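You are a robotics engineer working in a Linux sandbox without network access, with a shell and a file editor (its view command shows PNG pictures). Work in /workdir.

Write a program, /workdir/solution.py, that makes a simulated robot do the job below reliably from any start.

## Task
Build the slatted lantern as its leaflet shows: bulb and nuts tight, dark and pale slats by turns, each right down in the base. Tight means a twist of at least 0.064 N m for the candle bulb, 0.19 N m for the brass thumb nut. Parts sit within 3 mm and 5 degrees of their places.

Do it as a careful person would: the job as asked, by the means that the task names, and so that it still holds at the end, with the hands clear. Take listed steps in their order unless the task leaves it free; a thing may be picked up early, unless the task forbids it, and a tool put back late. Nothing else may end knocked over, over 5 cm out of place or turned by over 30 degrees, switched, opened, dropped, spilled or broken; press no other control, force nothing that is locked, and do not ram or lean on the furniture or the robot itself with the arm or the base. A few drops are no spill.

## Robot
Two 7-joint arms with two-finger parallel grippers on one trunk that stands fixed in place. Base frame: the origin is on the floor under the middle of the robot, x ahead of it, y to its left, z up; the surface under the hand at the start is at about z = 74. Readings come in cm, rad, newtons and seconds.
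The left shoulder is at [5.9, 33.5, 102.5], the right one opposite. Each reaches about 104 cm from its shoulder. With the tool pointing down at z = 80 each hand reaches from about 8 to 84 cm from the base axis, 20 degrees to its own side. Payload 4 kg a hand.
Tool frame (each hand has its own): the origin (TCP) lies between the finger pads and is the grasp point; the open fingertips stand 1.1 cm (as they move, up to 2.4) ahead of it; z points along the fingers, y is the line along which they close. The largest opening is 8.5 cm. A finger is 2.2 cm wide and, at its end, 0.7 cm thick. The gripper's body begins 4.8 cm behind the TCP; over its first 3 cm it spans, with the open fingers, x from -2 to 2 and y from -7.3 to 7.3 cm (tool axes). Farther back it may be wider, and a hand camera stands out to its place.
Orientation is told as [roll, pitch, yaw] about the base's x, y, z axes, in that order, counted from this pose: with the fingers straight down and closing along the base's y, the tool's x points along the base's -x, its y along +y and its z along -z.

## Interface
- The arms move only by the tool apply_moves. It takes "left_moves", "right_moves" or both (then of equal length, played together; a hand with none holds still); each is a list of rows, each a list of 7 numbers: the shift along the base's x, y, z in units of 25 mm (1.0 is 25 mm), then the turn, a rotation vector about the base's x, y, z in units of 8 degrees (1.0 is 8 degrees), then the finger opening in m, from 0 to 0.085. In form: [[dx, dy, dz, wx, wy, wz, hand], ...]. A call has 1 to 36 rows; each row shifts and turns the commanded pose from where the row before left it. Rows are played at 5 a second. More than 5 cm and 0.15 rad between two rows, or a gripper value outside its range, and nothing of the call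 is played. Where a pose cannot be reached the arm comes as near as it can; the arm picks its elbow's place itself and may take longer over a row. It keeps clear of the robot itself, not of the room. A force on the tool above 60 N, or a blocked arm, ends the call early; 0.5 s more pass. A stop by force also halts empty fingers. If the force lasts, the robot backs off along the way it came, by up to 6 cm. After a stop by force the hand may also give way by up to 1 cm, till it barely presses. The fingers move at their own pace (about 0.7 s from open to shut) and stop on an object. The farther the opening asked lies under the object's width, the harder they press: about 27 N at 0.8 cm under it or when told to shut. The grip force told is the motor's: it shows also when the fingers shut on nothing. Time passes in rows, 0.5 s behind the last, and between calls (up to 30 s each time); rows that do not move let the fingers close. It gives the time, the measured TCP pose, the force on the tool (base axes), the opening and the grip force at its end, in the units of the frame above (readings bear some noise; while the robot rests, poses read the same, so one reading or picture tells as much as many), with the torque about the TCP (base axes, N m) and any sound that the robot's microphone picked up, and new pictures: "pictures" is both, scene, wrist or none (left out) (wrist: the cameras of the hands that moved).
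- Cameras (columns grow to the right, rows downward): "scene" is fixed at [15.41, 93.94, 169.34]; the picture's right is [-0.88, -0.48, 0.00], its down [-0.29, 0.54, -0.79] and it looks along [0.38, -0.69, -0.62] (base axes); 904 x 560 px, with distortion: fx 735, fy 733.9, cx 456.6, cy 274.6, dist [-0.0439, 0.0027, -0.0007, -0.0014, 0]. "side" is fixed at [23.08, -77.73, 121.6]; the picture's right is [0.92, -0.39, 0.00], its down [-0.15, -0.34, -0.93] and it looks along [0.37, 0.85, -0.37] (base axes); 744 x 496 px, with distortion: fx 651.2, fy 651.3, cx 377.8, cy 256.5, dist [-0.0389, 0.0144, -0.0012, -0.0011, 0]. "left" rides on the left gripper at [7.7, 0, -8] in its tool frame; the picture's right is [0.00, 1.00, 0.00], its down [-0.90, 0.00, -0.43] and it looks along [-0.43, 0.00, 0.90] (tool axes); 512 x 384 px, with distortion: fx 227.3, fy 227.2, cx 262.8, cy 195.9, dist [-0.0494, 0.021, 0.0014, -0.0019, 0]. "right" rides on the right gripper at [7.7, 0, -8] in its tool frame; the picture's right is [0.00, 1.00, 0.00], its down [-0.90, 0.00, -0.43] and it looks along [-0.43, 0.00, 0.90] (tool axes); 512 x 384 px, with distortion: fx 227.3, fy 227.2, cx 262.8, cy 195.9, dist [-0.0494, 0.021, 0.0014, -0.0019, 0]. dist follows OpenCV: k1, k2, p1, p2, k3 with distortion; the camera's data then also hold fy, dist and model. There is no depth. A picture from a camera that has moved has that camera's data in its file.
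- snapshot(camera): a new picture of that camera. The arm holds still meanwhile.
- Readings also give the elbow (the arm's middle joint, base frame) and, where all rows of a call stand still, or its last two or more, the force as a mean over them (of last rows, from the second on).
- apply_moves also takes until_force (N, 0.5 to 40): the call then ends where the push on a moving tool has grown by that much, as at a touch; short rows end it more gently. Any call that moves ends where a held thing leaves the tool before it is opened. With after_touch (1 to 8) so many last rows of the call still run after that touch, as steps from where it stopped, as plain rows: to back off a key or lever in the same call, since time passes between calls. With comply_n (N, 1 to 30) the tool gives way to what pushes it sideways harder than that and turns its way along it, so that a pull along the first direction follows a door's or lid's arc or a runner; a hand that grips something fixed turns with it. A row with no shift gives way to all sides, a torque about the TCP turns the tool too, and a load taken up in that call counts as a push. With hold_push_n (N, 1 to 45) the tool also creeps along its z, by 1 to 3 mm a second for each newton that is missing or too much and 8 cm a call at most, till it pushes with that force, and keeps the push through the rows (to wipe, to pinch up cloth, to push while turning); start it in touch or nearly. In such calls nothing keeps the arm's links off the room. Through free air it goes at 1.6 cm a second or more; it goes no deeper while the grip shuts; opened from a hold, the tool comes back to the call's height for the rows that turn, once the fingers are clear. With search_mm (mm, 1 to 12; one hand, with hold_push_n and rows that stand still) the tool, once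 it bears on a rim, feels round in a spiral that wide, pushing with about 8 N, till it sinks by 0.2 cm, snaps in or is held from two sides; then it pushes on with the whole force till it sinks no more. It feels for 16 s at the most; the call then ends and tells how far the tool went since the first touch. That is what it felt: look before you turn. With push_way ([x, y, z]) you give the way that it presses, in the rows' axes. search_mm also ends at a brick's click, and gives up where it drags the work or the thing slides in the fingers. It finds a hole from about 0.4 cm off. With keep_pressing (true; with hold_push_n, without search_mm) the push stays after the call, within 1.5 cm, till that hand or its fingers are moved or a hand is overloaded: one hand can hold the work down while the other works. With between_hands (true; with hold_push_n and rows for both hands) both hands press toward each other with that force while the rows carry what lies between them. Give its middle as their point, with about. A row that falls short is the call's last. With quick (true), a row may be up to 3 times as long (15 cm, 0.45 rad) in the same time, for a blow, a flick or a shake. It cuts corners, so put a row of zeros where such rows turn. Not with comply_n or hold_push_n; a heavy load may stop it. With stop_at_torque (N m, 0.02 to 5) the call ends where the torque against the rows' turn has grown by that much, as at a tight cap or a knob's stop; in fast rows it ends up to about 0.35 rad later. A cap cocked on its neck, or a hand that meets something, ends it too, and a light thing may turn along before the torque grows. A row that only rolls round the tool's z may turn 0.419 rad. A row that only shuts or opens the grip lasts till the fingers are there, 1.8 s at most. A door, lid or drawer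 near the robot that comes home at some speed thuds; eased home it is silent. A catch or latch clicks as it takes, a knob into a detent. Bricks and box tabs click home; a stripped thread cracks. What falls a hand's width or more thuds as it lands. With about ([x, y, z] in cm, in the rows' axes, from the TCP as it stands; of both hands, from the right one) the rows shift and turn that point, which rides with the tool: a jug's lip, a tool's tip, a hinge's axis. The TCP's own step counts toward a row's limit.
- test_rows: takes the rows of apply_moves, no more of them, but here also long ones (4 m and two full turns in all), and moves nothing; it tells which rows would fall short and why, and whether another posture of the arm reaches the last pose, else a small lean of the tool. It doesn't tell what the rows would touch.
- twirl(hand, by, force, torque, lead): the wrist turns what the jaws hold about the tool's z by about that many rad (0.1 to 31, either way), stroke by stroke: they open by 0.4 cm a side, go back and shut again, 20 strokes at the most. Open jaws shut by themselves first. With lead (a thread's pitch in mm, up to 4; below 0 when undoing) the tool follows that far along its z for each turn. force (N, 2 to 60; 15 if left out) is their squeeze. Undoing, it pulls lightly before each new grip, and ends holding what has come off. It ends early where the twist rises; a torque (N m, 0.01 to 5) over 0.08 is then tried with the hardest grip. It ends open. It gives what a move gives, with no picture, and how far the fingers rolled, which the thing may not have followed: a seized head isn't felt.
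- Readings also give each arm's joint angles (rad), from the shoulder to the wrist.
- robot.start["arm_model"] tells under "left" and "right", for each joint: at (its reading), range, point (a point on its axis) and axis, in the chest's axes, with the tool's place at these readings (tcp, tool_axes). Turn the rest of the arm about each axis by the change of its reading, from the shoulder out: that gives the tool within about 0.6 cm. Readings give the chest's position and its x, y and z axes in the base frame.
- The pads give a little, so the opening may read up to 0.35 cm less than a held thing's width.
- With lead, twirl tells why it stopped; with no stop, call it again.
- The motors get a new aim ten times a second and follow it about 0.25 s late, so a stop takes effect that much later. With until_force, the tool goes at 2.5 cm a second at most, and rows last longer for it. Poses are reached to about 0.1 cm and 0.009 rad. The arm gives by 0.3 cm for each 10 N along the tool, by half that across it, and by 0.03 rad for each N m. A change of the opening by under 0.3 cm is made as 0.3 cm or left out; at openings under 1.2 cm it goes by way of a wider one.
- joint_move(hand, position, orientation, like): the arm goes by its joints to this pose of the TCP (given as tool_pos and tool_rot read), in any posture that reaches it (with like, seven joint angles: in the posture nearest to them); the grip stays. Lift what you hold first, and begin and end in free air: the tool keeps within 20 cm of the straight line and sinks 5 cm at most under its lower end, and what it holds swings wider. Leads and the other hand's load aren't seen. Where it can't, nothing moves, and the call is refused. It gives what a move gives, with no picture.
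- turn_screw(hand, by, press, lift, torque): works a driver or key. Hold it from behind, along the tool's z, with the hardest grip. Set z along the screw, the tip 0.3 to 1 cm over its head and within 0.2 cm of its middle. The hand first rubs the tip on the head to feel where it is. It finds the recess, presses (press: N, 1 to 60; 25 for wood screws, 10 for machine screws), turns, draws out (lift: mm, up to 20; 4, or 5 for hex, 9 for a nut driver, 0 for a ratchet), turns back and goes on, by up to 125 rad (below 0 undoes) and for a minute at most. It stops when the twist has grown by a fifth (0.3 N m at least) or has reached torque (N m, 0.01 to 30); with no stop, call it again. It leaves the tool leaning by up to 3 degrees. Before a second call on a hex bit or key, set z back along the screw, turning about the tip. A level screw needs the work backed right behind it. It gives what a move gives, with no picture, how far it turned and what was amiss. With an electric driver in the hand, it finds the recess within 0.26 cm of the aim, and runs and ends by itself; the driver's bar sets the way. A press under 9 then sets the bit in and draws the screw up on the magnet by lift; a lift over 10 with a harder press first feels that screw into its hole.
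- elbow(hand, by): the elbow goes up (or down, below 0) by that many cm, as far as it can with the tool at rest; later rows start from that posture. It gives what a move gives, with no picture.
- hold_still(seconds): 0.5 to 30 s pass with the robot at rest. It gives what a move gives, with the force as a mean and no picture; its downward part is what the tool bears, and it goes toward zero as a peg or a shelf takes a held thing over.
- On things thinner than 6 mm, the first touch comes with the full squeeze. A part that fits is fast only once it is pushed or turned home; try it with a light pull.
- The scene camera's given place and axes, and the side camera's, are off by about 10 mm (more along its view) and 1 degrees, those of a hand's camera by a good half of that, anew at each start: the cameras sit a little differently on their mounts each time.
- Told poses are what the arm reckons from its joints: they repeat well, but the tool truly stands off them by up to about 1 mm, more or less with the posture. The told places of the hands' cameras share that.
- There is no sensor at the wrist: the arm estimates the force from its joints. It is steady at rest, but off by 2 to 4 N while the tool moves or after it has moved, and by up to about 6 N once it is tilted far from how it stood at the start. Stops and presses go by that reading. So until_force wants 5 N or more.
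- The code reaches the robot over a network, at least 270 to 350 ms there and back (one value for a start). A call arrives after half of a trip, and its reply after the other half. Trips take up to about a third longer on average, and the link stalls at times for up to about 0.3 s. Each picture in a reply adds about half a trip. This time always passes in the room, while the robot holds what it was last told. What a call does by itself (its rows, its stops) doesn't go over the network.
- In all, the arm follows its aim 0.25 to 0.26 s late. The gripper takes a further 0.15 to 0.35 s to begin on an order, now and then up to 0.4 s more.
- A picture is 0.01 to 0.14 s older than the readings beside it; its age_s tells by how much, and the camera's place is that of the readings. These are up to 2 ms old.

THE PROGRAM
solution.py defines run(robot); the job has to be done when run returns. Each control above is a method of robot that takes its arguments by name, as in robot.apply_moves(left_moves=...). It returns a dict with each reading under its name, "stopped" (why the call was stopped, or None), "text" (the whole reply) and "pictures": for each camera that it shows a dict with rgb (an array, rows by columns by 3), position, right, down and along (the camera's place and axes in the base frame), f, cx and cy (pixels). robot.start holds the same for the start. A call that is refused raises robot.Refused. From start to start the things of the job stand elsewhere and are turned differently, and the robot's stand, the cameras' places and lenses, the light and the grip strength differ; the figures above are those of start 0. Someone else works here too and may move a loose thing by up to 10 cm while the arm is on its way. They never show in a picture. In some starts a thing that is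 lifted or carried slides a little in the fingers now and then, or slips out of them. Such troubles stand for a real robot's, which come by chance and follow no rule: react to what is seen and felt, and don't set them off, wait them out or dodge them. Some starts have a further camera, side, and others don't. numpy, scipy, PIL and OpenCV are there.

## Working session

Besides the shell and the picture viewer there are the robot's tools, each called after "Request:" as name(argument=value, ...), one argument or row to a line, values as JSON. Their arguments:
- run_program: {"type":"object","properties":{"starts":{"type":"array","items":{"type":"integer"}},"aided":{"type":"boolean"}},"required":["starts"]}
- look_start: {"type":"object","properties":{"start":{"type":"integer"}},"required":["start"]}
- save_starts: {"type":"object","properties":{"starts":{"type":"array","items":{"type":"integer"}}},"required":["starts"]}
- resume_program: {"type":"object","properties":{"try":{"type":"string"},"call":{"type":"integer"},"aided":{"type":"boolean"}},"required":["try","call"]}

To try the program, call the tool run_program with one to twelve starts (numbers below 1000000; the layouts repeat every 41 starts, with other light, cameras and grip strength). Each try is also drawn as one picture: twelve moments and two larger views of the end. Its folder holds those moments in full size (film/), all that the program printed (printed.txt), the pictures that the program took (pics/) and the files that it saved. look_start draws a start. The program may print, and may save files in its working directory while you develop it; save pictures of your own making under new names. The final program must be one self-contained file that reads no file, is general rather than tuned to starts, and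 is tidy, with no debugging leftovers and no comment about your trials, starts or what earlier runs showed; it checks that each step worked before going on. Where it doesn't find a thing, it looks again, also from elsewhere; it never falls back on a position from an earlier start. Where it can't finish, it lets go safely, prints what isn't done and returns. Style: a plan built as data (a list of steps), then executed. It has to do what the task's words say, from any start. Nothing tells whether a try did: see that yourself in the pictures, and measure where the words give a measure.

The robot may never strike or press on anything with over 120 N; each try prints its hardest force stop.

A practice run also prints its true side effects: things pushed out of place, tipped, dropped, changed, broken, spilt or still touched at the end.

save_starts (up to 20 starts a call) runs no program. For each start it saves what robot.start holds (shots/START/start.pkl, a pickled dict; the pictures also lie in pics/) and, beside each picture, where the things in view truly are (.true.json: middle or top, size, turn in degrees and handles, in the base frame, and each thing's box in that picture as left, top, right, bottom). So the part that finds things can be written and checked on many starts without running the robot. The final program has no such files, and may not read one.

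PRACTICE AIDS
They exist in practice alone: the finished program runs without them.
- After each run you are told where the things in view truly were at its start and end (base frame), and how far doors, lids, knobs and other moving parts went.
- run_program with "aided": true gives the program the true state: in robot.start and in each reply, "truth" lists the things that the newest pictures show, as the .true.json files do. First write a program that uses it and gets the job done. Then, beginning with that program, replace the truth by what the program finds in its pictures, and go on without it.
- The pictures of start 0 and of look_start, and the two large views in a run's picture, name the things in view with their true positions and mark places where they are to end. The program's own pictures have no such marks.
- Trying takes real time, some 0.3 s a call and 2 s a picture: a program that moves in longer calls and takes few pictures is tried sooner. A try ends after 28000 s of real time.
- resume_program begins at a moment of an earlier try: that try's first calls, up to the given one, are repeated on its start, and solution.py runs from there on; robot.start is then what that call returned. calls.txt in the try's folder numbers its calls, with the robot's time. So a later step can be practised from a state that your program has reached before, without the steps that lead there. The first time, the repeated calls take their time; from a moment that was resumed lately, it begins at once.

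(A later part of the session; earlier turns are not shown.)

```bash
cd /workdir/dev; ls -la . src; cat mk.sh; wc -l src/*.py; cat src/a_geom.py src/b_arm.py
```

```text
.:
total 204
drwxr-xr-x 4 agent agent 4096 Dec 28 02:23 .
drwxr-xr-x 8 agent agent 4096 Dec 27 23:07 ..
-rw-r--r-- 1 agent agent 1566 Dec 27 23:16 ba.py
drwxr-xr-x 2 agent agent 4096 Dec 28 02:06 cache
-rw-r--r-- 1 agent agent 2012 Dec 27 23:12 cam.py
-rw-r--r-- 1 agent agent  176 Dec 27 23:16 d4_left.npy
-rw-r--r-- 1 agent agent  176 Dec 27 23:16 d4_right.npy
-rw-r--r-- 1 agent agent 1085 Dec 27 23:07 e1.py
-rw-r--r-- 1 agent agent 1276 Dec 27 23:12 e2.py
-rw-r--r-- 1 agent agent 1573 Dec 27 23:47 e3.py
-rw-r--r-- 1 agent agent 1200 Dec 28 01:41 e4.py
-rw-r--r-- 1 agent agent 1218 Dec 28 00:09 e5.py
-rw-r--r-- 1 agent agent  791 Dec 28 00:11 e6.py
-rw-r--r-- 1 agent agent 1342 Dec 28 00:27 e7.py
-rw-r--r-- 1 agent agent  899 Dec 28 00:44 e8.py
-rw-r--r-- 1 agent agent 3181 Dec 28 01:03 e9.py
-rw-r--r-- 1 agent agent 6785 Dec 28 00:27 exp_common.py
-rwxr-xr-x 1 agent agent  260 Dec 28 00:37 lg
-rw-r--r-- 1 agent agent 2122 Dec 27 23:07 lib0.py
-rwxr-xr-x 1 agent agent  116 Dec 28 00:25 mk.sh
-rw-r--r-- 1 agent agent  803 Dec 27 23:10 mont.py
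-rw-r--r-- 1 agent agent 1288 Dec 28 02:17 o1.txt
-rw-r--r-- 1 agent agent 1289 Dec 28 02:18 o2.txt
-rw-r--r-- 1 agent agent 3777 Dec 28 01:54 off.py
drwxr-xr-x 2 agent agent 4096 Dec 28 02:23 src
-rw-r--r-- 1 agent agent  739 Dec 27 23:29 t1.py
-rw-r--r-- 1 agent agent  526 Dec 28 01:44 t10.py
-rw-r--r-- 1 agent agent 1708 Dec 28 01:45 t11.py
-rw-r--r-- 1 agent agent 1028 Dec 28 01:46 t12.py
-rw-r--r-- 1 agent agent 1118 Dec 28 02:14 t13.py
-rw-r--r-- 1 agent agent  710 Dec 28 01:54 t14.py
-rw-r--r-- 1 agent agent  348 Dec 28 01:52 t15.py
-rw-r--r-- 1 agent agent  100 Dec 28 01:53 t16.py
-rw-r--r-- 1 agent agent  692 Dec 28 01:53 t17.py
-rw-r--r-- 1 agent agent 2628 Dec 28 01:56 t18.py
-rw-r--r-- 1 agent agent  944 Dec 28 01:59 t19.py
-rw-r--r-- 1 agent agent 1346 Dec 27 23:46 t2.py
-rw-r--r-- 1 agent agent  954 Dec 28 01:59 t20.py
-rw-r--r-- 1 agent agent  831 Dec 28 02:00 t21.py
-rw-r--r-- 1 agent agent  859 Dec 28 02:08 t22.py
-rw-r--r-- 1 agent agent  624 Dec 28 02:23 t23.py
-rw-r--r-- 1 agent agent 1623 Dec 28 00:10 t3.py
-rw-r--r-- 1 agent agent  869 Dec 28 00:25 t4.py
-rw-r--r-- 1 agent agent 1036 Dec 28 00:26 t5.py
-rw-r--r-- 1 agent agent 2074 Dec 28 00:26 t6.py
-rw-r--r-- 1 agent agent 1107 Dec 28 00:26 t7.py
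-rw-r--r-- 1 agent agent  433 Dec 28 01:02 t8.py
-rw-r--r-- 1 agent agent  315 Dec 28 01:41 t9.py
-rw-r--r-- 1 agent agent  808 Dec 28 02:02 truthbench.py
-rw-r--r-- 1 agent agent  904 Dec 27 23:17 vt.py

src:
total 80
drwxr-xr-x 2 agent agent  4096 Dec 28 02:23 .
drwxr-xr-x 4 agent agent  4096 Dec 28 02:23 ..
-rw-r--r-- 1 agent agent  9091 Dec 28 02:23 a_geom.py
-rw-r--r-- 1 agent agent 10860 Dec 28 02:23 b_arm.py
-rw-r--r-- 1 agent agent  7069 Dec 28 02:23 c_kit.py
-rw-r--r-- 1 agent agent  9181 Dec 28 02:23 d_plan.py
-rw-r--r-- 1 agent agent 14662 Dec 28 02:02 e_view.py
-rw-r--r-- 1 agent agent 11331 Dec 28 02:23 f_find.py
#!/bin/bash
# mk.sh files... : src + files -> solution.py
cd /workdir/dev; cat src/[a-z]_*.py "$@" > ../solution.py
  228 src/a_geom.py
  223 src/b_arm.py
  146 src/c_kit.py
  185 src/d_plan.py
  251 src/e_view.py
  213 src/f_find.py
 1246 total
import math
from dataclasses import dataclass, field
from functools import cached_property, lru_cache
from itertools import combinations, islice, product, takewhile

import cv2
import numpy as np
from scipy import ndimage
from scipy.optimize import least_squares
from scipy.spatial.transform import Rotation

# ----------------------------------------------------------------------------------------------
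# Poses and solids. Lengths are in cm, angles in rad; a pose is a 4 x 4 matrix.
# ----------------------------------------------------------------------------------------------

DEG = math.pi / 180
X, Y, Z = np.eye(3)
DOWN = np.diag([-1.0, 1.0, -1.0])


class Trouble(Exception):
    """A step did not work out."""


def unit(v):
    v = np.asarray(v, float)
    return v / np.maximum(np.linalg.norm(v, axis=-1, keepdims=True), 1e-12)


def length(v):
    return float(np.linalg.norm(v))


def wrap(angle, period=2 * math.pi):
    return (angle + period / 2) % period - period / 2


def turn(vector):
    return cv2.Rodrigues(np.asarray(vector, float))[0]


def turn_vector(matrix):
    return Rotation.from_matrix(matrix).as_rotvec()


def turn_between(a, b):
    """The smallest turn that takes direction a to direction b."""
    axis = np.cross(a, b)
    if length(axis) < 1e-9:
        return np.eye(3) if np.dot(a, b) > 0 else turn(math.pi * unit(np.cross(a, [0.3, 0.9, 0.1])))
    return turn(unit(axis) * math.atan2(length(axis), np.dot(a, b)))


def angle_between(a, b):
    return math.atan2(length(np.cross(a, b)), np.dot(a, b))


def pose(position=(0, 0, 0), axes=None):
    result = np.eye(4)
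    result[:3, 3] = position
    if axes is not None:
        result[:3, :3] = axes
    return result


def inverse(p):
    return pose(-p[:3, :3].T @ p[:3, 3], p[:3, :3].T)


def carry(p, points):
    return np.asarray(points, float) @ p[:3, :3].T + p[:3, 3]


def shifted(p, shift):
    return pose(shift) @ p


def turned(p, vector, about):
    return pose(about, turn(vector)) @ pose(-np.asarray(about)) @ p


def gap_between(a, b):
    """Distance and angle between two poses."""
    return length(a[:3, 3] - b[:3, 3]), length(turn_vector(a[:3, :3] @ b[:3, :3].T))


def heading(p):
    return math.atan2(p[1, 0], p[0, 0])


def tilt(p):
    return angle_between(p[:3, 2], Z)


def facing(yaw, lean):
    """Tool axes with the fingers leaning from straight down toward yaw; the camera trails."""
    return turn(yaw * Z) @ turn(-lean * Y) @ DOWN


@dataclass
class Solid:
    """A box, a cylinder along z or an ellipsoid, by its middle pose and its half sizes."""
    form: str
    place: np.ndarray
    half: np.ndarray
    bore: float = 0.0

    def at(self, p):
        return Solid(self.form, p @ self.place, self.half, self.bore)

    def distance(self, points):
        local = (points - self.place[:3, 3]) @ self.place[:3, :3]
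        if self.form == "egg":
            size = np.linalg.norm(local / self.half, axis=-1)
            return size * (size - 1) / np.maximum(np.linalg.norm(local / self.half ** 2, axis=-1), 1e-9)
        if self.form == "box":
            out = np.abs(local) - self.half
        else:
            out = np.stack([np.hypot(local[..., 0], local[..., 1]) - self.half[0],
                            np.abs(local[..., 2]) - self.half[2]], -1)
        return np.linalg.norm(np.maximum(out, 0), axis=-1) + np.minimum(out.max(-1), 0)

    def extent(self):
        reach = np.abs(self.place[:3, :3]) @ self.half
        return self.place[:3, 3] - reach, self.place[:3, 3] + reach

    def skin(self, spacing):
        """Points spread over the surface."""
        ticks = [np.linspace(-h, h, max(2, math.ceil(2 * h / spacing) + 1)) for h in self.half]
        if self.form == "box":
            grid = np.stack(np.meshgrid(*ticks), -1).reshape(-1, 3)
            return carry(self.place, grid[(np.abs(grid) >= self.half - 1e-9).any(1)])
        count = max(8, math.ceil(2 * math.pi * self.half[0] / spacing))
        angle, z = np.meshgrid(np.arange(count) * 2 * math.pi / count, ticks[2])
        radius = self.half[0] * (np.sqrt(np.maximum(1 - (z / self.half[2]) ** 2, 0)) if self.form == "egg" else 1)
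        return carry(self.place, np.stack([radius * np.cos(angle), radius * np.sin(angle), z], -1).reshape(-1, 3))

    def blocks(self, eye, points, slack=0.08):
        """Which of the sight lines from the eye to the points pass through this solid."""
        half = np.maximum(self.half - slack, 0.02)
        start = (eye - self.place[:3, 3]) @ self.place[:3, :3] / half
        way = (points - eye) @ self.place[:3, :3] / half
        enter, leave = np.zeros(len(points)), np.ones(len(points))
        round_axes = {"box": 0, "rod": 2, "egg": 3}[self.form]
        if round_axes:
            s, w = start[:round_axes], way[:, :round_axes]
            a, b = np.maximum((w * w).sum(1), 1e-12), w @ s
            root = np.sqrt(np.maximum(b * b - a * (s @ s - 1), 0))
            enter, leave = np.maximum(enter, (-b - root) / a), np.minimum(leave, (-b + root) / a)
        for k in range(round_axes, 3):
            w = np.where(np.abs(way[:, k]) < 1e-9, 1e-9, way[:, k])
            near, far = (-1 - start[k]) / w, (1 - start[k]) / w
            enter, leave = np.maximum(enter, np.minimum(near, far)), np.minimum(leave, np.maximum(near, far))
        blocked = leave > enter
        if self.bore:
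            ends = [np.hypot(*(start[:2] + t[:, None] * way[:, :2]).T) * half[0] for t in (enter, leave)]
            blocked &= np.maximum(*ends) > self.bore + slack
        return blocked

    def outline(self, eye, spacing):
        """The edges that face the eye: points, directions, the way into the solid, and whether each is a contour."""
        eye, half, edges = carry(inverse(self.place), eye), self.half, []

        def ticks(size, least=1):
            count = max(least, round(size / spacing))
            return (np.arange(count)[:, None] + 0.5) / count

        def add(points, along, inward, faces):
            columns = [np.broadcast_to(v, points.shape) for v in (points, along, inward, np.reshape(faces, (-1, 1)))]
            edges.append(np.stack(columns, 1)[columns[3][:, 0] > 0])

        if self.form == "box":
            for k, a, b in product(range(3), (-1, 1), (-1, 1)):
                u, v, w = np.roll(np.eye(3), -k, 0) * [[1], [a], [b]]
                if half[k] > 0.1:
                    add(half * (v + w + (2 * ticks(2 * half[k]) - 1) * u), u, -v - w,
                        sum(eye @ n > half @ np.abs(n) for n in (v, w)))
        else:
            angle = 2 * math.pi * ticks(2 * math.pi * half[0], 10)
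            if self.form == "rod":
                out = np.cos(angle) * X + np.sin(angle) * Y
                for s in (-1, 1):
                    add(half * (out + s * Z), np.cross(Z, out), -out - s * Z, (out @ eye > half[0]) + int(s * eye[2] > half[2]))
                    side = math.atan2(eye[1], eye[0]) + s * math.acos(min(half[0] / max(length(eye[:2]), 1e-6), 1))
                    flank = np.array([math.cos(side), math.sin(side), 0])
                    add(half * (flank + (2 * ticks(2 * half[2]) - 1) * Z), Z, -flank, int(half[2] > 0.1 and length(eye[:2]) > half[0]))
            else:
                angle = 2 * math.pi * ticks(math.pi * (half[0] + half[2]))
                ahead, far = unit(eye / half), length(eye / half)
                side = unit(np.cross(ahead, (0.01, 0.02, 1)))
                out = np.cos(angle) * side + np.sin(angle) * np.cross(ahead, side)
                add(half * (ahead / far + math.sqrt(max(1 - far ** -2, 0)) * out), unit(half * np.cross(ahead, out)), -half * out, 1)
        edges, axes = np.concatenate(edges), self.place[:3, :3].T
        return carry(self.place, edges[:, 0]), edges[:, 1] @ axes, edges[:, 2] @ axes, edges[:, 3, 0] == 1


def box(x, y, z):
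    """A box between two bounds along each axis."""
    bounds = np.array([x, y, z], float)
    return Solid("box", pose(bounds.mean(1)), np.abs(bounds[:, 1] - bounds[:, 0]) / 2)


def rod(radius, low, high, x=0.0, y=0.0, form="rod", bore=0.0):
    return Solid(form, pose((x, y, (low + high) / 2)), np.array([radius, radius, (high - low) / 2]), bore)


def bar(a, b, half_x, half_y, form="box"):
    """A box or cylinder that runs from point a to point b."""
    a, b = np.asarray(a, float), np.asarray(b, float)
    return Solid(form, pose((a + b) / 2, turn_between(Z, unit(b - a))), np.array([half_x, half_y, length(b - a) / 2]))


def clearance(points, margins, solids, cap=1.5):
    """The least room, beyond their margins, between some points and some solids."""
    points = points.reshape(-1, 3)
    margins = np.resize(margins, len(points))
    reach = cap + margins.max()
    low, high = points.min(0) - reach, points.max(0) + reach
    least = cap
    for solid in solids:
        a, b = solid.extent()
        if (a > high).any() or (b < low).any():
            continue
        near = ((points > a - reach) & (points < b + reach)).all(1)
        if near.any():
            least = min(least, (solid.distance(points[near]) - margins[near]).min())
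    return least


# ----------------------------------------------------------------------------------------------
# The hand's shape, the arm's reach and its moves
# ----------------------------------------------------------------------------------------------

WIDEST = 8.5
FAR_REACH, NEAR_REACH = 72.6, 27.0          # shoulder to wrist
ROLL_RANGE = (-2.85, 3.3)                   # the last joint; the elbow swings out for the upper end
CAMERA_MOUNT = pose((7.7, 0, -8.05), turn(-0.445 * Y) @ turn(math.pi / 2 * Z))


def fingertip(opening):
    """How far the fingertips stand ahead of the TCP."""
    return 1.1 + 0.93 * (math.sqrt(5.715 ** 2 - (opening / 2 - 0.49) ** 2) - 4.3)


@lru_cache(None)
def hand_solids(opening):
    """The hand in its tool frame, as pairs of a solid and the room to keep round it."""
    tip, half = fingertip(opening), opening / 2
    knuckle = 5.2 + 0.16 * opening, -6.3 - 0.27 * opening
    solids = []
    for s in (-1, 1):
        joint = (0, s * (half + 1.9), tip - 4.5)
        solids += [(box((-1.1, 1.1), (s * half, s * (half + 0.75)), (tip - 3.8, tip)), 0.08),
                   (box((-0.75, 0.75), (s * (half + 0.7), s * (half + 1.3)), (tip - 4.2, tip - 1.6)), 0.15),
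                   (box((-1.9, 1.9), (s * (half + 0.1), s * (half + 1.6)), (tip - 5.3, tip - 3.9)), 0.25),
                   (box((-1.4, 1.4), (s * (half + 1.6), s * (half + 2.9)), (tip - 5.6, tip - 3.9)), 0.25),
                   (bar(joint, (0, s * knuckle[0], knuckle[1] - 0.6), 1.4, 0.7), 0.3),
                   (bar((0, s * (half + 0.8), tip - 4.8), (0, s * 1.3, -7.6), 1.9, 0.6), 0.3)]
    solids += [(box((-2, 2), (-4.2, 4.2), (-10, -6.5)), 0.4),
               (box((-2, 2), (-2, 2), (-6.5, -4.8)), 0.3),
               (rod(3.9, -22, -9.7), 0.4),
               (rod(4.7, -35, -22), 0.8),
               (box((-5.8, -2), (-1.7, 1.7), (-11.8, -8)), 0.4),
               (box((3.5, 7.4), (-4.6, 4.6), (-16.3, -13.4)), 0.5),
               (bar((3.6, 0, -12.1), (7.2, 0, -10.2), 0.6, 0.6), 0.5),
               (bar((7.65, 0, -8.3), (8.75, 0, -10.9), 1.3, 1.4), 0.6)]
    return solids


@lru_cache(None)
def hand_skin(opening):
    """Points on the hand, and the room that each is to keep."""
    skins = [(solid.skin(0.75 if room < 0.2 else 1.0 if room < 0.7 else 1.8), room)
             for solid, room in hand_solids(opening)]
    return np.vstack([s for s, _ in skins]), np.concatenate([np.full(len(s), room) for s, room in skins])


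def swing_and_yaw(axes):
    """Splits tool axes into a yaw about the vertical and the level turn that follows it."""
    swing = turn_between(-Z, axes[:, 2])
    return turn_vector(swing), heading(swing.T @ axes @ DOWN)


def line(a, b, step=2.0, turn_step=0.1):
    """Poses on the straight way from a to b, without a."""
    distance, angle = gap_between(a, b)
    count = max(1, math.ceil(max(distance / step, angle / turn_step)))
    vector = turn_vector(b[:3, :3] @ a[:3, :3].T)
    return [pose(a[:3, 3] + t * (b[:3, 3] - a[:3, 3]), turn(t * vector) @ a[:3, :3])
            for t in np.arange(1, count + 1) / count]


class Arm:
    """One arm: what it can reach, what it was last told, and its moves."""

    def __init__(self, robot, side):
        self.robot, self.side = robot, side
        self.sign = 1 if side == "left" else -1
        model = robot.start["arm_model"][side]
        points = np.array(model["point"]) + robot.start["chest position"]
        tcp = np.array(model["tcp"]) + robot.start["chest position"]
        self.shoulder = points[1]
        self.links = length(points[3] - points[1]), length(points[5] - points[3]), length(tcp - points[5])
        self.read(robot.start)
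        self.aim = self.tool.copy()
        self.grip = WIDEST
        self.held = None
        self.lens_error, self.white, self.picture = np.eye(4), np.full(3, 150.0), robot.start["pictures"][side]
        self.flange = np.eye(3)
        self.flange = self.joint_axes(self.joints).T @ self.mirror(self.tool[:3, :3])

    def read(self, reply):
        def value(name):
            return np.array(reply[f"{self.side}_{name}"], float)
        self.reply = reply
        self.tool = pose(value("tool_pos"), Rotation.from_euler("xyz", value("tool_rot")).as_matrix() @ DOWN)
        self.force, self.torque = value("contact_force"), value("torque")
        self.opening, self.squeeze = float(value("opening")), float(value("finger_force"))
        self.joints, self.elbow = value("joint angles"), value("elbow")

    # Reach

    def mirror(self, axes):
        flip = np.diag([1.0, self.sign, 1.0])
        return flip @ axes @ flip

    @staticmethod
    def joint_axes(joints):
        axes = np.eye(3)
        for angle, axis in zip(joints, (-Z, Y, Z, Y, Z, Y, Z)):
            axes = axes @ turn(angle * axis)
        return axes

    def wrist(self, tool):
        return tool[:3, 3] - self.links[2] * tool[:3, 2]

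    def stretch(self, tool):
        return length(self.wrist(tool) - self.shoulder)

    def elbow_for(self, tool, swivel=0.5):
        """Where the elbow is when it is swung outward from its highest place by the swivel."""
        upper, fore, _ = self.links
        span = min(max(self.stretch(tool), 12.0), upper + fore - 0.01)
        along = unit(self.wrist(tool) - self.shoulder)
        out = unit(np.cross(Z, along))
        foot = (upper ** 2 - fore ** 2 + span ** 2) / (2 * span)
        away = math.cos(swivel) * np.cross(along, out) + math.sin(swivel) * self.sign * out
        return self.shoulder + foot * along + math.sqrt(upper ** 2 - foot ** 2) * away

    def wrist_joints(self, tool):
        """The bend of the wrist and the roll of the last joint in the usual posture."""
        flip = np.array([1.0, self.sign, 1.0])
        fore = unit(self.wrist(tool) - self.elbow_for(tool)) * flip
        local = (self.mirror(tool[:3, :3]) @ self.flange.T).T @ fore
        roll = math.atan2(local[1], -local[0])
        return math.acos(np.clip(local[2], -1, 1)), (roll - ROLL_RANGE[1]) % (2 * math.pi) + ROLL_RANGE[1] - 2 * math.pi

    def strain(self, tool):
        """0 for an easy pose, rising to 1 at the limit of what the arm can do."""
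        stretch = self.stretch(tool)
        bend, roll = self.wrist_joints(tool)
        return max(0.0, (stretch - FAR_REACH) / 4 + 1, (NEAR_REACH - stretch) / 6 + 1, (bend - 1.65) / 0.3,
                   (0.7 - bend) / 0.4, (roll - ROLL_RANGE[1]) / 0.5 + 1, (ROLL_RANGE[0] - roll) / 0.3 + 1)

    def within_reach(self, tool):
        """The pose, leaned toward the shoulder about its TCP as far as the reach demands."""
        inward = self.shoulder - tool[:3, 3]
        for _ in range(60):
            if self.stretch(tool) <= FAR_REACH and self.wrist_joints(tool)[0] < 1.92:
                break
            tool = turned(tool, DEG * unit(np.cross(-tool[:3, 2], inward)), tool[:3, 3])
        return tool

    def sweep(self, a, b):
        """Poses from a to b that roll the hand the way round that its last joint allows."""
        (swing_a, yaw_a), (swing_b, yaw_b) = swing_and_yaw(a[:3, :3]), swing_and_yaw(b[:3, :3])
        first = self.wrist_joints(a)[1]
        if a is self.tool:
            first = self.joints[6] + wrap(first - self.joints[6])
        for extra in (0, 2 * math.pi, -2 * math.pi):
            yaw = wrap(yaw_b - yaw_a) + extra
            count = max(1, math.ceil(max(length(b[:3, 3] - a[:3, 3]) / 4, (abs(yaw) + length(swing_b - swing_a)) / 0.14)))
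            path = [self.within_reach(pose(a[:3, 3] + t * (b[:3, 3] - a[:3, 3]),
                                           turn(swing_a + t * (swing_b - swing_a)) @ facing(yaw_a + t * yaw, 0)))
                    for t in np.arange(1, count + 1) / count]
            rolls = [first] + [self.wrist_joints(p)[1] for p in path]
            steady = np.unwrap(rolls)
            if abs(steady[-1] - rolls[-1]) < 1 and steady.max() < max(first, ROLL_RANGE[1]) + 0.15:
                return path
        return None

    def forearm(self, tool=None):
        if tool is None:
            return bar(self.wrist(self.tool), self.elbow, 5, 5, "rod")
        return bar(self.wrist(tool), self.elbow_for(tool), 5, 5, "rod")

    def solids(self, tool=None, opening=None):
        """The hand and the forearm, where they stand or at a pose."""
        hand = hand_solids(round(self.opening if opening is None else opening, 1))
        return [solid.at(self.tool if tool is None else tool) for solid, _ in hand] + [self.forearm(tool)]

    def load(self):
        """Where the held part is."""
        return self.tool @ self.held.offset

    def grips_something(self, width):
        return width - 0.3 < self.opening < width + 0.45

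    # Moves

    def rows(self, path, rest=0):
        rows, last = [], self.aim
        for goal in path:
            rolls = length(goal[:3, 2:] - last[:3, 2:]) < 1e-6
            for p in line(last, goal, 4.8, 0.3 if rolls else 0.145):
                rows.append([*((p[:3, 3] - last[:3, 3]) / 2.5), *(turn_vector(p[:3, :3] @ last[:3, :3].T) / (8 * DEG))])
                last = p
        return [[float(v) for v in (*row, self.grip / 100)] for row in rows + [[0] * 6] * rest]

    def follow(self, path, rest=0, **options):
        """Plays a path; tells why it ended early, or None."""
        rows = self.rows(path, rest)
        size = math.ceil(len(rows) / math.ceil(len(rows) / 36))
        for first in range(0, len(rows), size):
            self.read(self.robot.apply_moves(**{f"{self.side}_moves": rows[first:first + size]}, **options))
            if self.reply["stopped"]:
                break
        goal = path[-1] if path else self.aim
        distance, angle = gap_between(self.tool, goal)
        missed = "the arm fell short" if distance > 1.2 or angle > 0.07 else None
        self.aim = self.tool.copy() if self.reply["stopped"] or missed else goal.copy()
        return self.reply["stopped"] or missed

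    def go(self, path, **options):
        """Plays a path through free air."""
        self.aim = self.tool.copy()
        why = self.follow(path, **options) if path else None
        if why:
            raise Trouble(f"the {self.side} arm stopped: {why}")
        if self.held and not self.grips_something(self.held.width):
            raise Trouble(f"the {self.held.part.kind.name} slipped out of the {self.side} hand")

    def nudge(self, goal, step=2.0, **options):
        """A straight move by which the measured pose is to get to the goal; the arm's aims lie 1 mm and 0.5 deg apart."""
        swing = turn_vector(goal[:3, :3] @ self.tool[:3, :3].T)
        axes = turn(swing * (np.abs(swing) > 0.33 * DEG)) @ self.aim[:3, :3]
        return self.follow(line(self.aim, pose(self.aim[:3, 3] + np.round(goal[:3, 3] - self.tool[:3, 3], 1), axes), step), **options)

        self.grip = min(max(opening, 0.0), WIDEST)
        self.follow([], rest=1)
```

```bash
cd /workdir/dev; cat src/c_kit.py src/d_plan.py
```

```text
# ----------------------------------------------------------------------------------------------
# The kit. A part's frame has its origin in the middle of its foot and z along its axis; the
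# lantern's frame has its origin in the middle of the base's top face.
# ----------------------------------------------------------------------------------------------

PITCH = 5.8                                 # rods and slots stand this far from the middle
BASE_HEIGHT, SOCKET_TOP, ROD_TIP = 2.4, 3.0, 14.8
FRAME_FOOT, FRAME_TOP = 13.0, 14.0
MAT_THICKNESS = 1.0
QUARTERS = [turn(k * math.pi / 2 * Z) for k in range(4)]
CORNERS = [(q @ (PITCH, PITCH, 0))[:2] for q in QUARTERS]


# Colours against the mat's: the range of log lightness, of log red over blue and of log green over both.
MAT = ((-0.7, 0.3), (-0.12, 0.06), (-0.03, 0.03))
WOOD = ((-0.45, 0.45), (0.24, 0.46), (-0.022, 0.024))
BRASS = ((-0.9, 0.6), (0.25, 1.2), (0.06, 0.4))
BLACK = ((-1.4, -0.45), (-0.02, 0.17), (-0.07, 0.03))
WHITE = ((-0.7, 0.45), (0.08, 0.23), (-0.03, 0.012))
CREAM = ((-0.2, 0.55), (0.07, 0.34), (0.004, 0.055))
DARK = ((-0.95, -0.22), (0.22, 0.5), (-0.1, -0.015))
PALE = ((-0.6, 0.3), (0.25, 0.48), (0.008, 0.06))


@dataclass(eq=False)
class Kind:
    name: str
    height: float
    solids: list
    colour: tuple
    holes: list = ()                        # their mouths, which look darker than the face round them
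    spins: int = 24                         # turns about its axis that leave it the same
    tilts: tuple = (0,)                     # at which it may come to rest, in degrees
    raised: float = 0.4                     # how far above the mat it may be kept
    stand: list = ()                        # what it is kept on
    holds: list = ()                        # height of a grip, how far the fingertips pass it, width; the usual one first
    leans: tuple = (0, 10, 20, 30, 45, -10, -20, -30, -45)

    @lru_cache(None)
    def skin(self):
        return np.vstack([solid.skin(0.8) for solid in self.solids])

    @lru_cache(None)
    def core(self):
        """Points that show its colour from all sides."""
        bulk = max(solid.half.prod() for solid in self.solids)
        inner = [Solid(solid.form, solid.place, np.maximum(solid.half - 0.6, 0.01)).skin(1.3)
                 for solid in self.solids if solid.half.prod() > 0.25 * bulk]
        return np.unique(np.round(np.vstack(inner) * 2) / 2, axis=0)


def mouths(radius, *heights):
    return [rod(radius, z, z) for z in heights]


def slot_mouth(x, y, z):
    return box((x - 0.38, x + 0.38), (y - 1.33, y + 1.33), (z, z))


def slot_mouths(z):
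    return [slot_mouth(PITCH, y, z).at(pose(axes=q)) for q in QUARTERS for y in (-1.9, 1.9)]


SLAT_SHAPE = dict(height=17.7, solids=[box((-1.2, 1.2), (-0.25, 0.25), (0, 15.5)), box((-1.6, 1.6), (-0.25, 0.25), (15.5, 17.7))],
                  spins=2, tilts=(0, 90), holds=[(17.1, 1.1, 0.5)], leans=(15, 25, 35, 45, 55, 62, 70))
COLLAR = Kind("brass collar", 1.4, [rod(2.83, 0, 1.38, bore=2.62)], BRASS, mouths(1.35, 0.22), tilts=(0, 20, 180),
              holds=[(0.9, 0.75, 5.66)])
BULB = Kind("candle bulb", 8.6, [rod(0.62, 0.1, 2.2), rod(1.72, 1.4, 8.6, form="egg")], CREAM, tilts=(0, 45, 82, 98),
            holds=[(5.3, 1.1, 3.45), (5.0, 0.9, 3.45), (5.0, 0.4, 3.45), (0.9, 0.7, 1.35), (0.3, 0.5, 1.35)])
SHADE = Kind("opal shade", 11.0, [rod(2.5, 0, 11)], WHITE, mouths(2.22, 0, 11), tilts=(0, 90), holds=[(9.8, 1.2, 5.0)])
SLEEVE = Kind("corner sleeve", 13.0, [rod(0.79, 0, 13)], BLACK, mouths(0.38, 0, 13), tilts=(0, 90), stand=[rod(0.4, 0, 3.5)],
              holds=[(11.8, 1.2, 1.55), (11.8, -0.25, 1.55)], leans=(0, 10, 20, 30, 40, 50))
FRAME = Kind("top frame", 1.0, [box((4, 7.5), (-7.5, 4), (0, 1)).at(pose(axes=q)) for q in QUARTERS], WOOD,
             slot_mouths(1) + [rod(0.38, 1, 1, x, y) for x, y in CORNERS], spins=4, raised=1.5,
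             stand=[box((4.8, 6.8), (-8.8, 8.8), (-1.2, 0)).at(pose(axes=q)) for q in QUARTERS],
             holds=[(0.5, 1.0, 3.5), (0.6, 0.4, 3.5)], leans=(0, 10, 20, 30, -10, -20, -30))
NUT = Kind("thumb nut", 1.6, [rod(0.58, 0, 0.46), rod(1.2, 0.46, 1.6)], BRASS, mouths(0.3, 0, 1.6), tilts=(0, 38, 90, 140, 180),
           holds=[(1.05, 0.7, 2.4), (1.05, 0.3, 2.4)])
DARK_SLAT = Kind("dark slat", colour=DARK, **SLAT_SHAPE)
PALE_SLAT = Kind("pale slat", colour=PALE, **SLAT_SHAPE)
SLATS = (DARK_SLAT, PALE_SLAT)
KIT = {FRAME: 1, SLEEVE: 4, DARK_SLAT: 4, PALE_SLAT: 4, SHADE: 1, COLLAR: 1, BULB: 1, NUT: 4}
BASE = Kind("base", 0.0, [box((-7.5, 7.5), (-7.5, 7.5), (-BASE_HEIGHT, 0)), rod(1.2, 0, SOCKET_TOP)]
            + [rod(0.3, 0, ROD_TIP, x, y) for x, y in CORNERS], WOOD, slot_mouths(0) + mouths(0.73, SOCKET_TOP), spins=4)
RACK = Kind("slat rack", 3.25, [box((-10, 10), (-2.2, 2.2), (0, 3.25))], WOOD, spins=2)
RACK_SLOTS = [pose((x, 0, 0.4), QUARTERS[1]) for x in (-7.5, -2.5, 2.5, 7.5)]
HOLDER = Kind("bulb holder", 2.2, [box((-2, 2), (-2, 2), (0, 2.2))], WOOD, mouths(0.7, 2.2), spins=4)
FINGERS = Kind("open fingers", 0.0, [solid for s in (-1, 1) for solid in (
    box((-1.08, 0.85), (s * 4.25, s * 4.4), (-2.7, 1.0)), box((0, 1.08), (s * 4.415, s * 4.91), (-2.7, 0.7)))], WOOD)
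CLEATS = [box((7.5, 8.7), (-4.2, 4.2), (-BASE_HEIGHT, -1.2)).at(pose(axes=q)) for q in QUARTERS]


@dataclass(eq=False)
class Part:
    kind: Kind
    place: np.ndarray
    fitted: bool = False
    merit: float = 1.0                      # how well the pictures agreed with it

    def solids(self):
        return [solid.at(self.place) for solid in self.kind.solids]

    def middle(self):
        return carry(self.place, (0, 0, self.kind.height / 2))


@dataclass
class Hold:
    """A part in a hand, with its pose in the tool's frame."""
    part: Part
    offset: np.ndarray
    width: float


@dataclass
class Bench:
    """All that is known about the things on the table."""
    floor: float = 75.0                     # the mat's top; the table is at about 74
    lantern: np.ndarray = None
    mat: Solid = None
    area: tuple = None                      # where loose parts are looked for
    surroundings: list = field(default_factory=list)
    fixtures: list = field(default_factory=list)
    parts: list = field(default_factory=list)

    def things(self, *without):
        """The solids that stand on the mat."""
        cleats = [] if self.lantern is None else [solid.at(self.lantern) for solid in CLEATS]
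        return cleats + [solid for part in self.fixtures + self.parts if part not in without for solid in part.solids()]

    def solids(self, *without):
        return [self.mat, *self.surroundings, *self.things(*without)]

    def all(self, kind):
        return [part for part in self.fixtures + self.parts if part.kind is kind]

    def fitted(self, *kinds):
        return [part for part in self.parts if part.kind in kinds and part.fitted]

    def loose(self, *kinds):
        return [part for part in self.parts if part.kind in kinds and not part.fitted]

    def ceiling(self):
        """The height above which the way is free."""
        return self.floor + 20.0


# ----------------------------------------------------------------------------------------------
# Choosing grips and ways
# ----------------------------------------------------------------------------------------------

RELEASE_PLAY = 0.9                          # how much wider the fingers open to let a part go


def grip_pose(kind, hold, lean):
    """The tool's pose in a part's frame; the fingers stay clear of what the part stands on."""
    height, depth, width = hold
    axes = facing(0, lean)
    tip = height * Z + depth * axes[:, 2]
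    if hold is kind.holds[0] and kind is not FRAME:
        tip[2] = max(tip[2], 0.17 + 1.1 * abs(math.sin(lean)))
    return pose(tip - fingertip(width) * axes[:, 2], axes)


def grips(kind, makeshift=False):
    """The ways to hold a kind of part: a cost, the tool's pose in the part's frame and the width."""
    leans = sorted(range(-135, 136, 15), key=abs) if makeshift else kind.leans
    for rank, hold in enumerate(kind.holds if makeshift else kind.holds[:1]):
        for lean, side in product(np.array(leans) * DEG, (-5.75, 5.75) if kind is FRAME else (0,)):
            cost = 0.3 * rank if makeshift else 0.5 * abs(lean) + 0.6 * (lean < 0)
            yield cost, shifted(grip_pose(kind, hold, lean), side * Y), hold[2]


def spins(kind, place):
    """The poses in which a part is the same as at a place; one of them has its y axis level."""
    if kind.spins > 4:
        axis = place[:3, 2]
        side = unit(np.cross(Z, axis)) if abs(axis[2]) < math.cos(3 * DEG) else unit(np.cross(axis, X))
        place = pose(place[:3, 3], np.column_stack([np.cross(side, axis), side, axis]))
    return [place @ pose(axes=turn(2 * math.pi * k / kind.spins * Z)) for k in range(kind.spins)]


def twin(kind, place, like):
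    """Of the poses in which a part is the same as at a place, the one that is turned most like another."""
    if kind.spins > 4:
        return pose(place[:3, 3], turn_between(like[:3, 2], place[:3, 2]) @ like[:3, :3])
    return min(spins(kind, place), key=lambda p: gap_between(p, like)[1])


def room_along(path, opening, solids, held=None, cap=1.5):
    """The least room that the hand, and what it holds, has along a path."""
    points, margins = hand_skin(round(opening, 1))
    if held is not None:
        load = carry(held.offset, held.part.kind.skin())
        points, margins = np.vstack([points, load]), np.concatenate([margins, np.full(len(load), 0.1)])
    least = cap
    for first in range(0, len(path), 4):
        least = min(least, clearance(np.array([carry(p, points) for p in path[first:first + 4]]), margins, solids, cap))
        if least < -0.5:
            break
    return least


def rise_needed(tool, ceiling, held=None):
    lowest = carry(tool, hand_skin(WIDEST / 2)[0])[:, 2].min()
    if held is not None:
        lowest = min(lowest, carry(tool @ held.offset, held.part.kind.skin())[:, 2].min())
    return max(ceiling - lowest, 0.0)


def column(arm, foot, straight, rise, step=2.0):
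    """Poses from a pose upward: upright as far as straight, then leaning as the reach demands."""
    rise = max(rise, straight)
    heights = np.unique(np.concatenate([np.linspace(0, straight, math.ceil(straight / step) + 1),
                                        np.linspace(straight, rise, math.ceil((rise - straight) / step) + 1)]))
    return [shifted(foot, h * Z) if h <= straight else arm.within_reach(shifted(foot, h * Z)) for h in heights]


def column_cost(arm, bench, foot, straight, opening, held, bound=math.inf):
    """What it costs to come down onto a pose and to leave it again; infinite where it cannot be done."""
    if foot[2, 2] > -0.3:
        return math.inf
    strain = max(arm.strain(foot), arm.strain(shifted(foot, straight * Z)))
    cost = 1.5 * strain ** 2 + 0.1 * abs(arm.wrist_joints(foot)[1] - 2.0)
    if strain > 1 or cost >= bound:
        return math.inf
    solids = bench.solids(held.part)
    if room_along([foot], opening, solids, cap=0.1) < 0:
        return math.inf
    underside = carry(foot @ held.offset, held.part.kind.skin())[:, 2].min()
    tall = [solid for solid in solids if solid.extent()[1][2] > underside + 0.4]
    path = column(arm, foot, straight, rise_needed(foot, bench.ceiling(), held))
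    cost += 0.3 * max(arm.strain(p) for p in path[::3]) ** 2 + gap_between(path[0], path[-1])[1]
    free = [p for p in path if p[2, 3] - foot[2, 3] > straight + 0.01]
    room = min(room_along(path, opening, tall), room_along(free, opening, tall, held))
    return math.inf if room < 0 else cost + 0.6 * (1.5 - room) ** 2


def best_column(arm, bench, held, place, straight, opening, bound=math.inf):
    """The cost and the tool's pose of the cheapest way to have a held part at a place; no pose where there is none."""
    best = bound, None
    tools = [p @ inverse(held.offset) for p in spins(held.part.kind, place)]
    for tool in sorted((tool for tool in tools if tool[2, 2] < -0.3), key=arm.strain):
        cost = column_cost(arm, bench, tool, straight, opening, held, best[0])
        if cost < best[0]:
            best = cost, tool
    return best


@dataclass
class Transfer:
    """How a part gets from where it lies to a place."""
    arm: Arm
    held: Hold
    pick: np.ndarray
    opening: float
    cost: float


def draw_out(kind):
    """How far a part is lifted straight up from where it was kept."""
    return 3.6 if kind in (SLEEVE, *SLATS) else 2.4


def best_transfer(arms, bench, parts, place, straight, makeshift=False):
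    """The cheapest way to take one of the parts to a place, or None."""
    best, kind = None, parts[0].kind
    for arm, (cost, grip, width) in product(arms, list(grips(kind, makeshift))):
        bound = best.cost if best else math.inf
        holds = [Hold(part, inverse(grip), width) for part in parts]
        if not any((p @ grip)[2, 2] < -0.3 for part in parts for p in spins(kind, part.place)):
            continue
        more, put = best_column(arm, bench, holds[0], place, straight, width + RELEASE_PLAY, bound - cost)
        for held, (play, extra) in product(holds, ((1.8, 0.0), (0.7, 0.5))) if put is not None else ():
            spent, opening = cost + more + extra, min(width + play, WIDEST)
            last, pick = best_column(arm, bench, held, held.part.place, draw_out(kind), opening, bound - spent)
            if pick is not None:
                bound = spent + last
                best = Transfer(arm, held, pick, opening, bound)
    return best


def best_stroke(arms, bench, nut):
    """The arm, and its poses from the first to the last, that turn a nut clockwise the farthest in one grip."""
    best = None, []
    solids, width = bench.solids(nut), NUT.holds[0][2]
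    for lean, arm in product((0, 10, 15, 20, 25, 30, -15, -20, -25, -30), arms):
        grip = grip_pose(NUT, NUT.holds[0], lean * DEG)
        tools = [pose(nut.place[:3, 3], turn(-15 * k * DEG * Z)) @ grip for k in range(24)]
        rolls = [arm.wrist_joints(tool)[1] for tool in tools]
        easy = [arm.strain(tool) < 0.95 and roll < 3.0 for tool, roll in zip(tools, rolls)]
        if sum(easy) > len(best[1]):
            free = [ok and room_along([tool], width + RELEASE_PLAY, solids, cap=0.1) >= 0 for ok, tool in zip(easy, tools)]
            for first in range(24):
                run = list(takewhile(lambda k: free[k] and (k == first or abs(rolls[k] - rolls[k - 1]) < 1),
                                     ((first + n) % 24 for n in range(24))))
                steps = (len(run) - 1) // 3 * 3
                if steps + 1 > max(len(best[1]), 1):
                    best = arm, [tools[k] for k in run[(len(run) - steps - 1) // 2:][:steps + 1]]
    return best


def route(arm, goal, solids, ceiling):
    """A free path from where the arm stands to a pose, or None."""
    start, best, opening = arm.tool, (0.0, None), max(arm.grip, arm.opening)

    def raised(p, extra):
        return arm.within_reach(shifted(p, (rise_needed(p, ceiling + extra, arm.held)) * Z))

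    def drawn_in(p):
        inward = (arm.shoulder + (42, 0, 0) - p[:3, 3]) * (1, 0.5, 0)
        return arm.within_reach(shifted(p, inward))

    high = raised(start, 3), raised(goal, 3)
    enough = min(1.2, *(room_along([p], opening, solids, arm.held) for p in (start, goal))) - 0.05
    for stops in ([], [raised(start, 0), raised(goal, 0)], high, [high[0], drawn_in(high[0]), drawn_in(high[1]), high[1]],
                  [raised(start, 9), raised(goal, 9)], [drawn_in(start), drawn_in(high[0]), drawn_in(high[1]), high[1]]):
        stops = [start, *(stop for stop in stops if max(gap_between(stop, start)) > 1e-4), goal]
        legs = [arm.sweep(a, b) for a, b in zip(stops, stops[1:]) if max(gap_between(a, b)) > 1e-4]
        if any(leg is None for leg in legs):
            continue
        path = [p for leg in legs for p in leg] or [goal]
        if min(arm.stretch(p) for p in path) < NEAR_REACH - 1:
            continue
        room = room_along([p for a, b in zip([start] + path, path) for p in line(a, b, 1.6, 0.1)], opening, solids, arm.held)
        if room >= enough:
            return path
        if room > best[0]:
            best = room, path
    return best[1]
```

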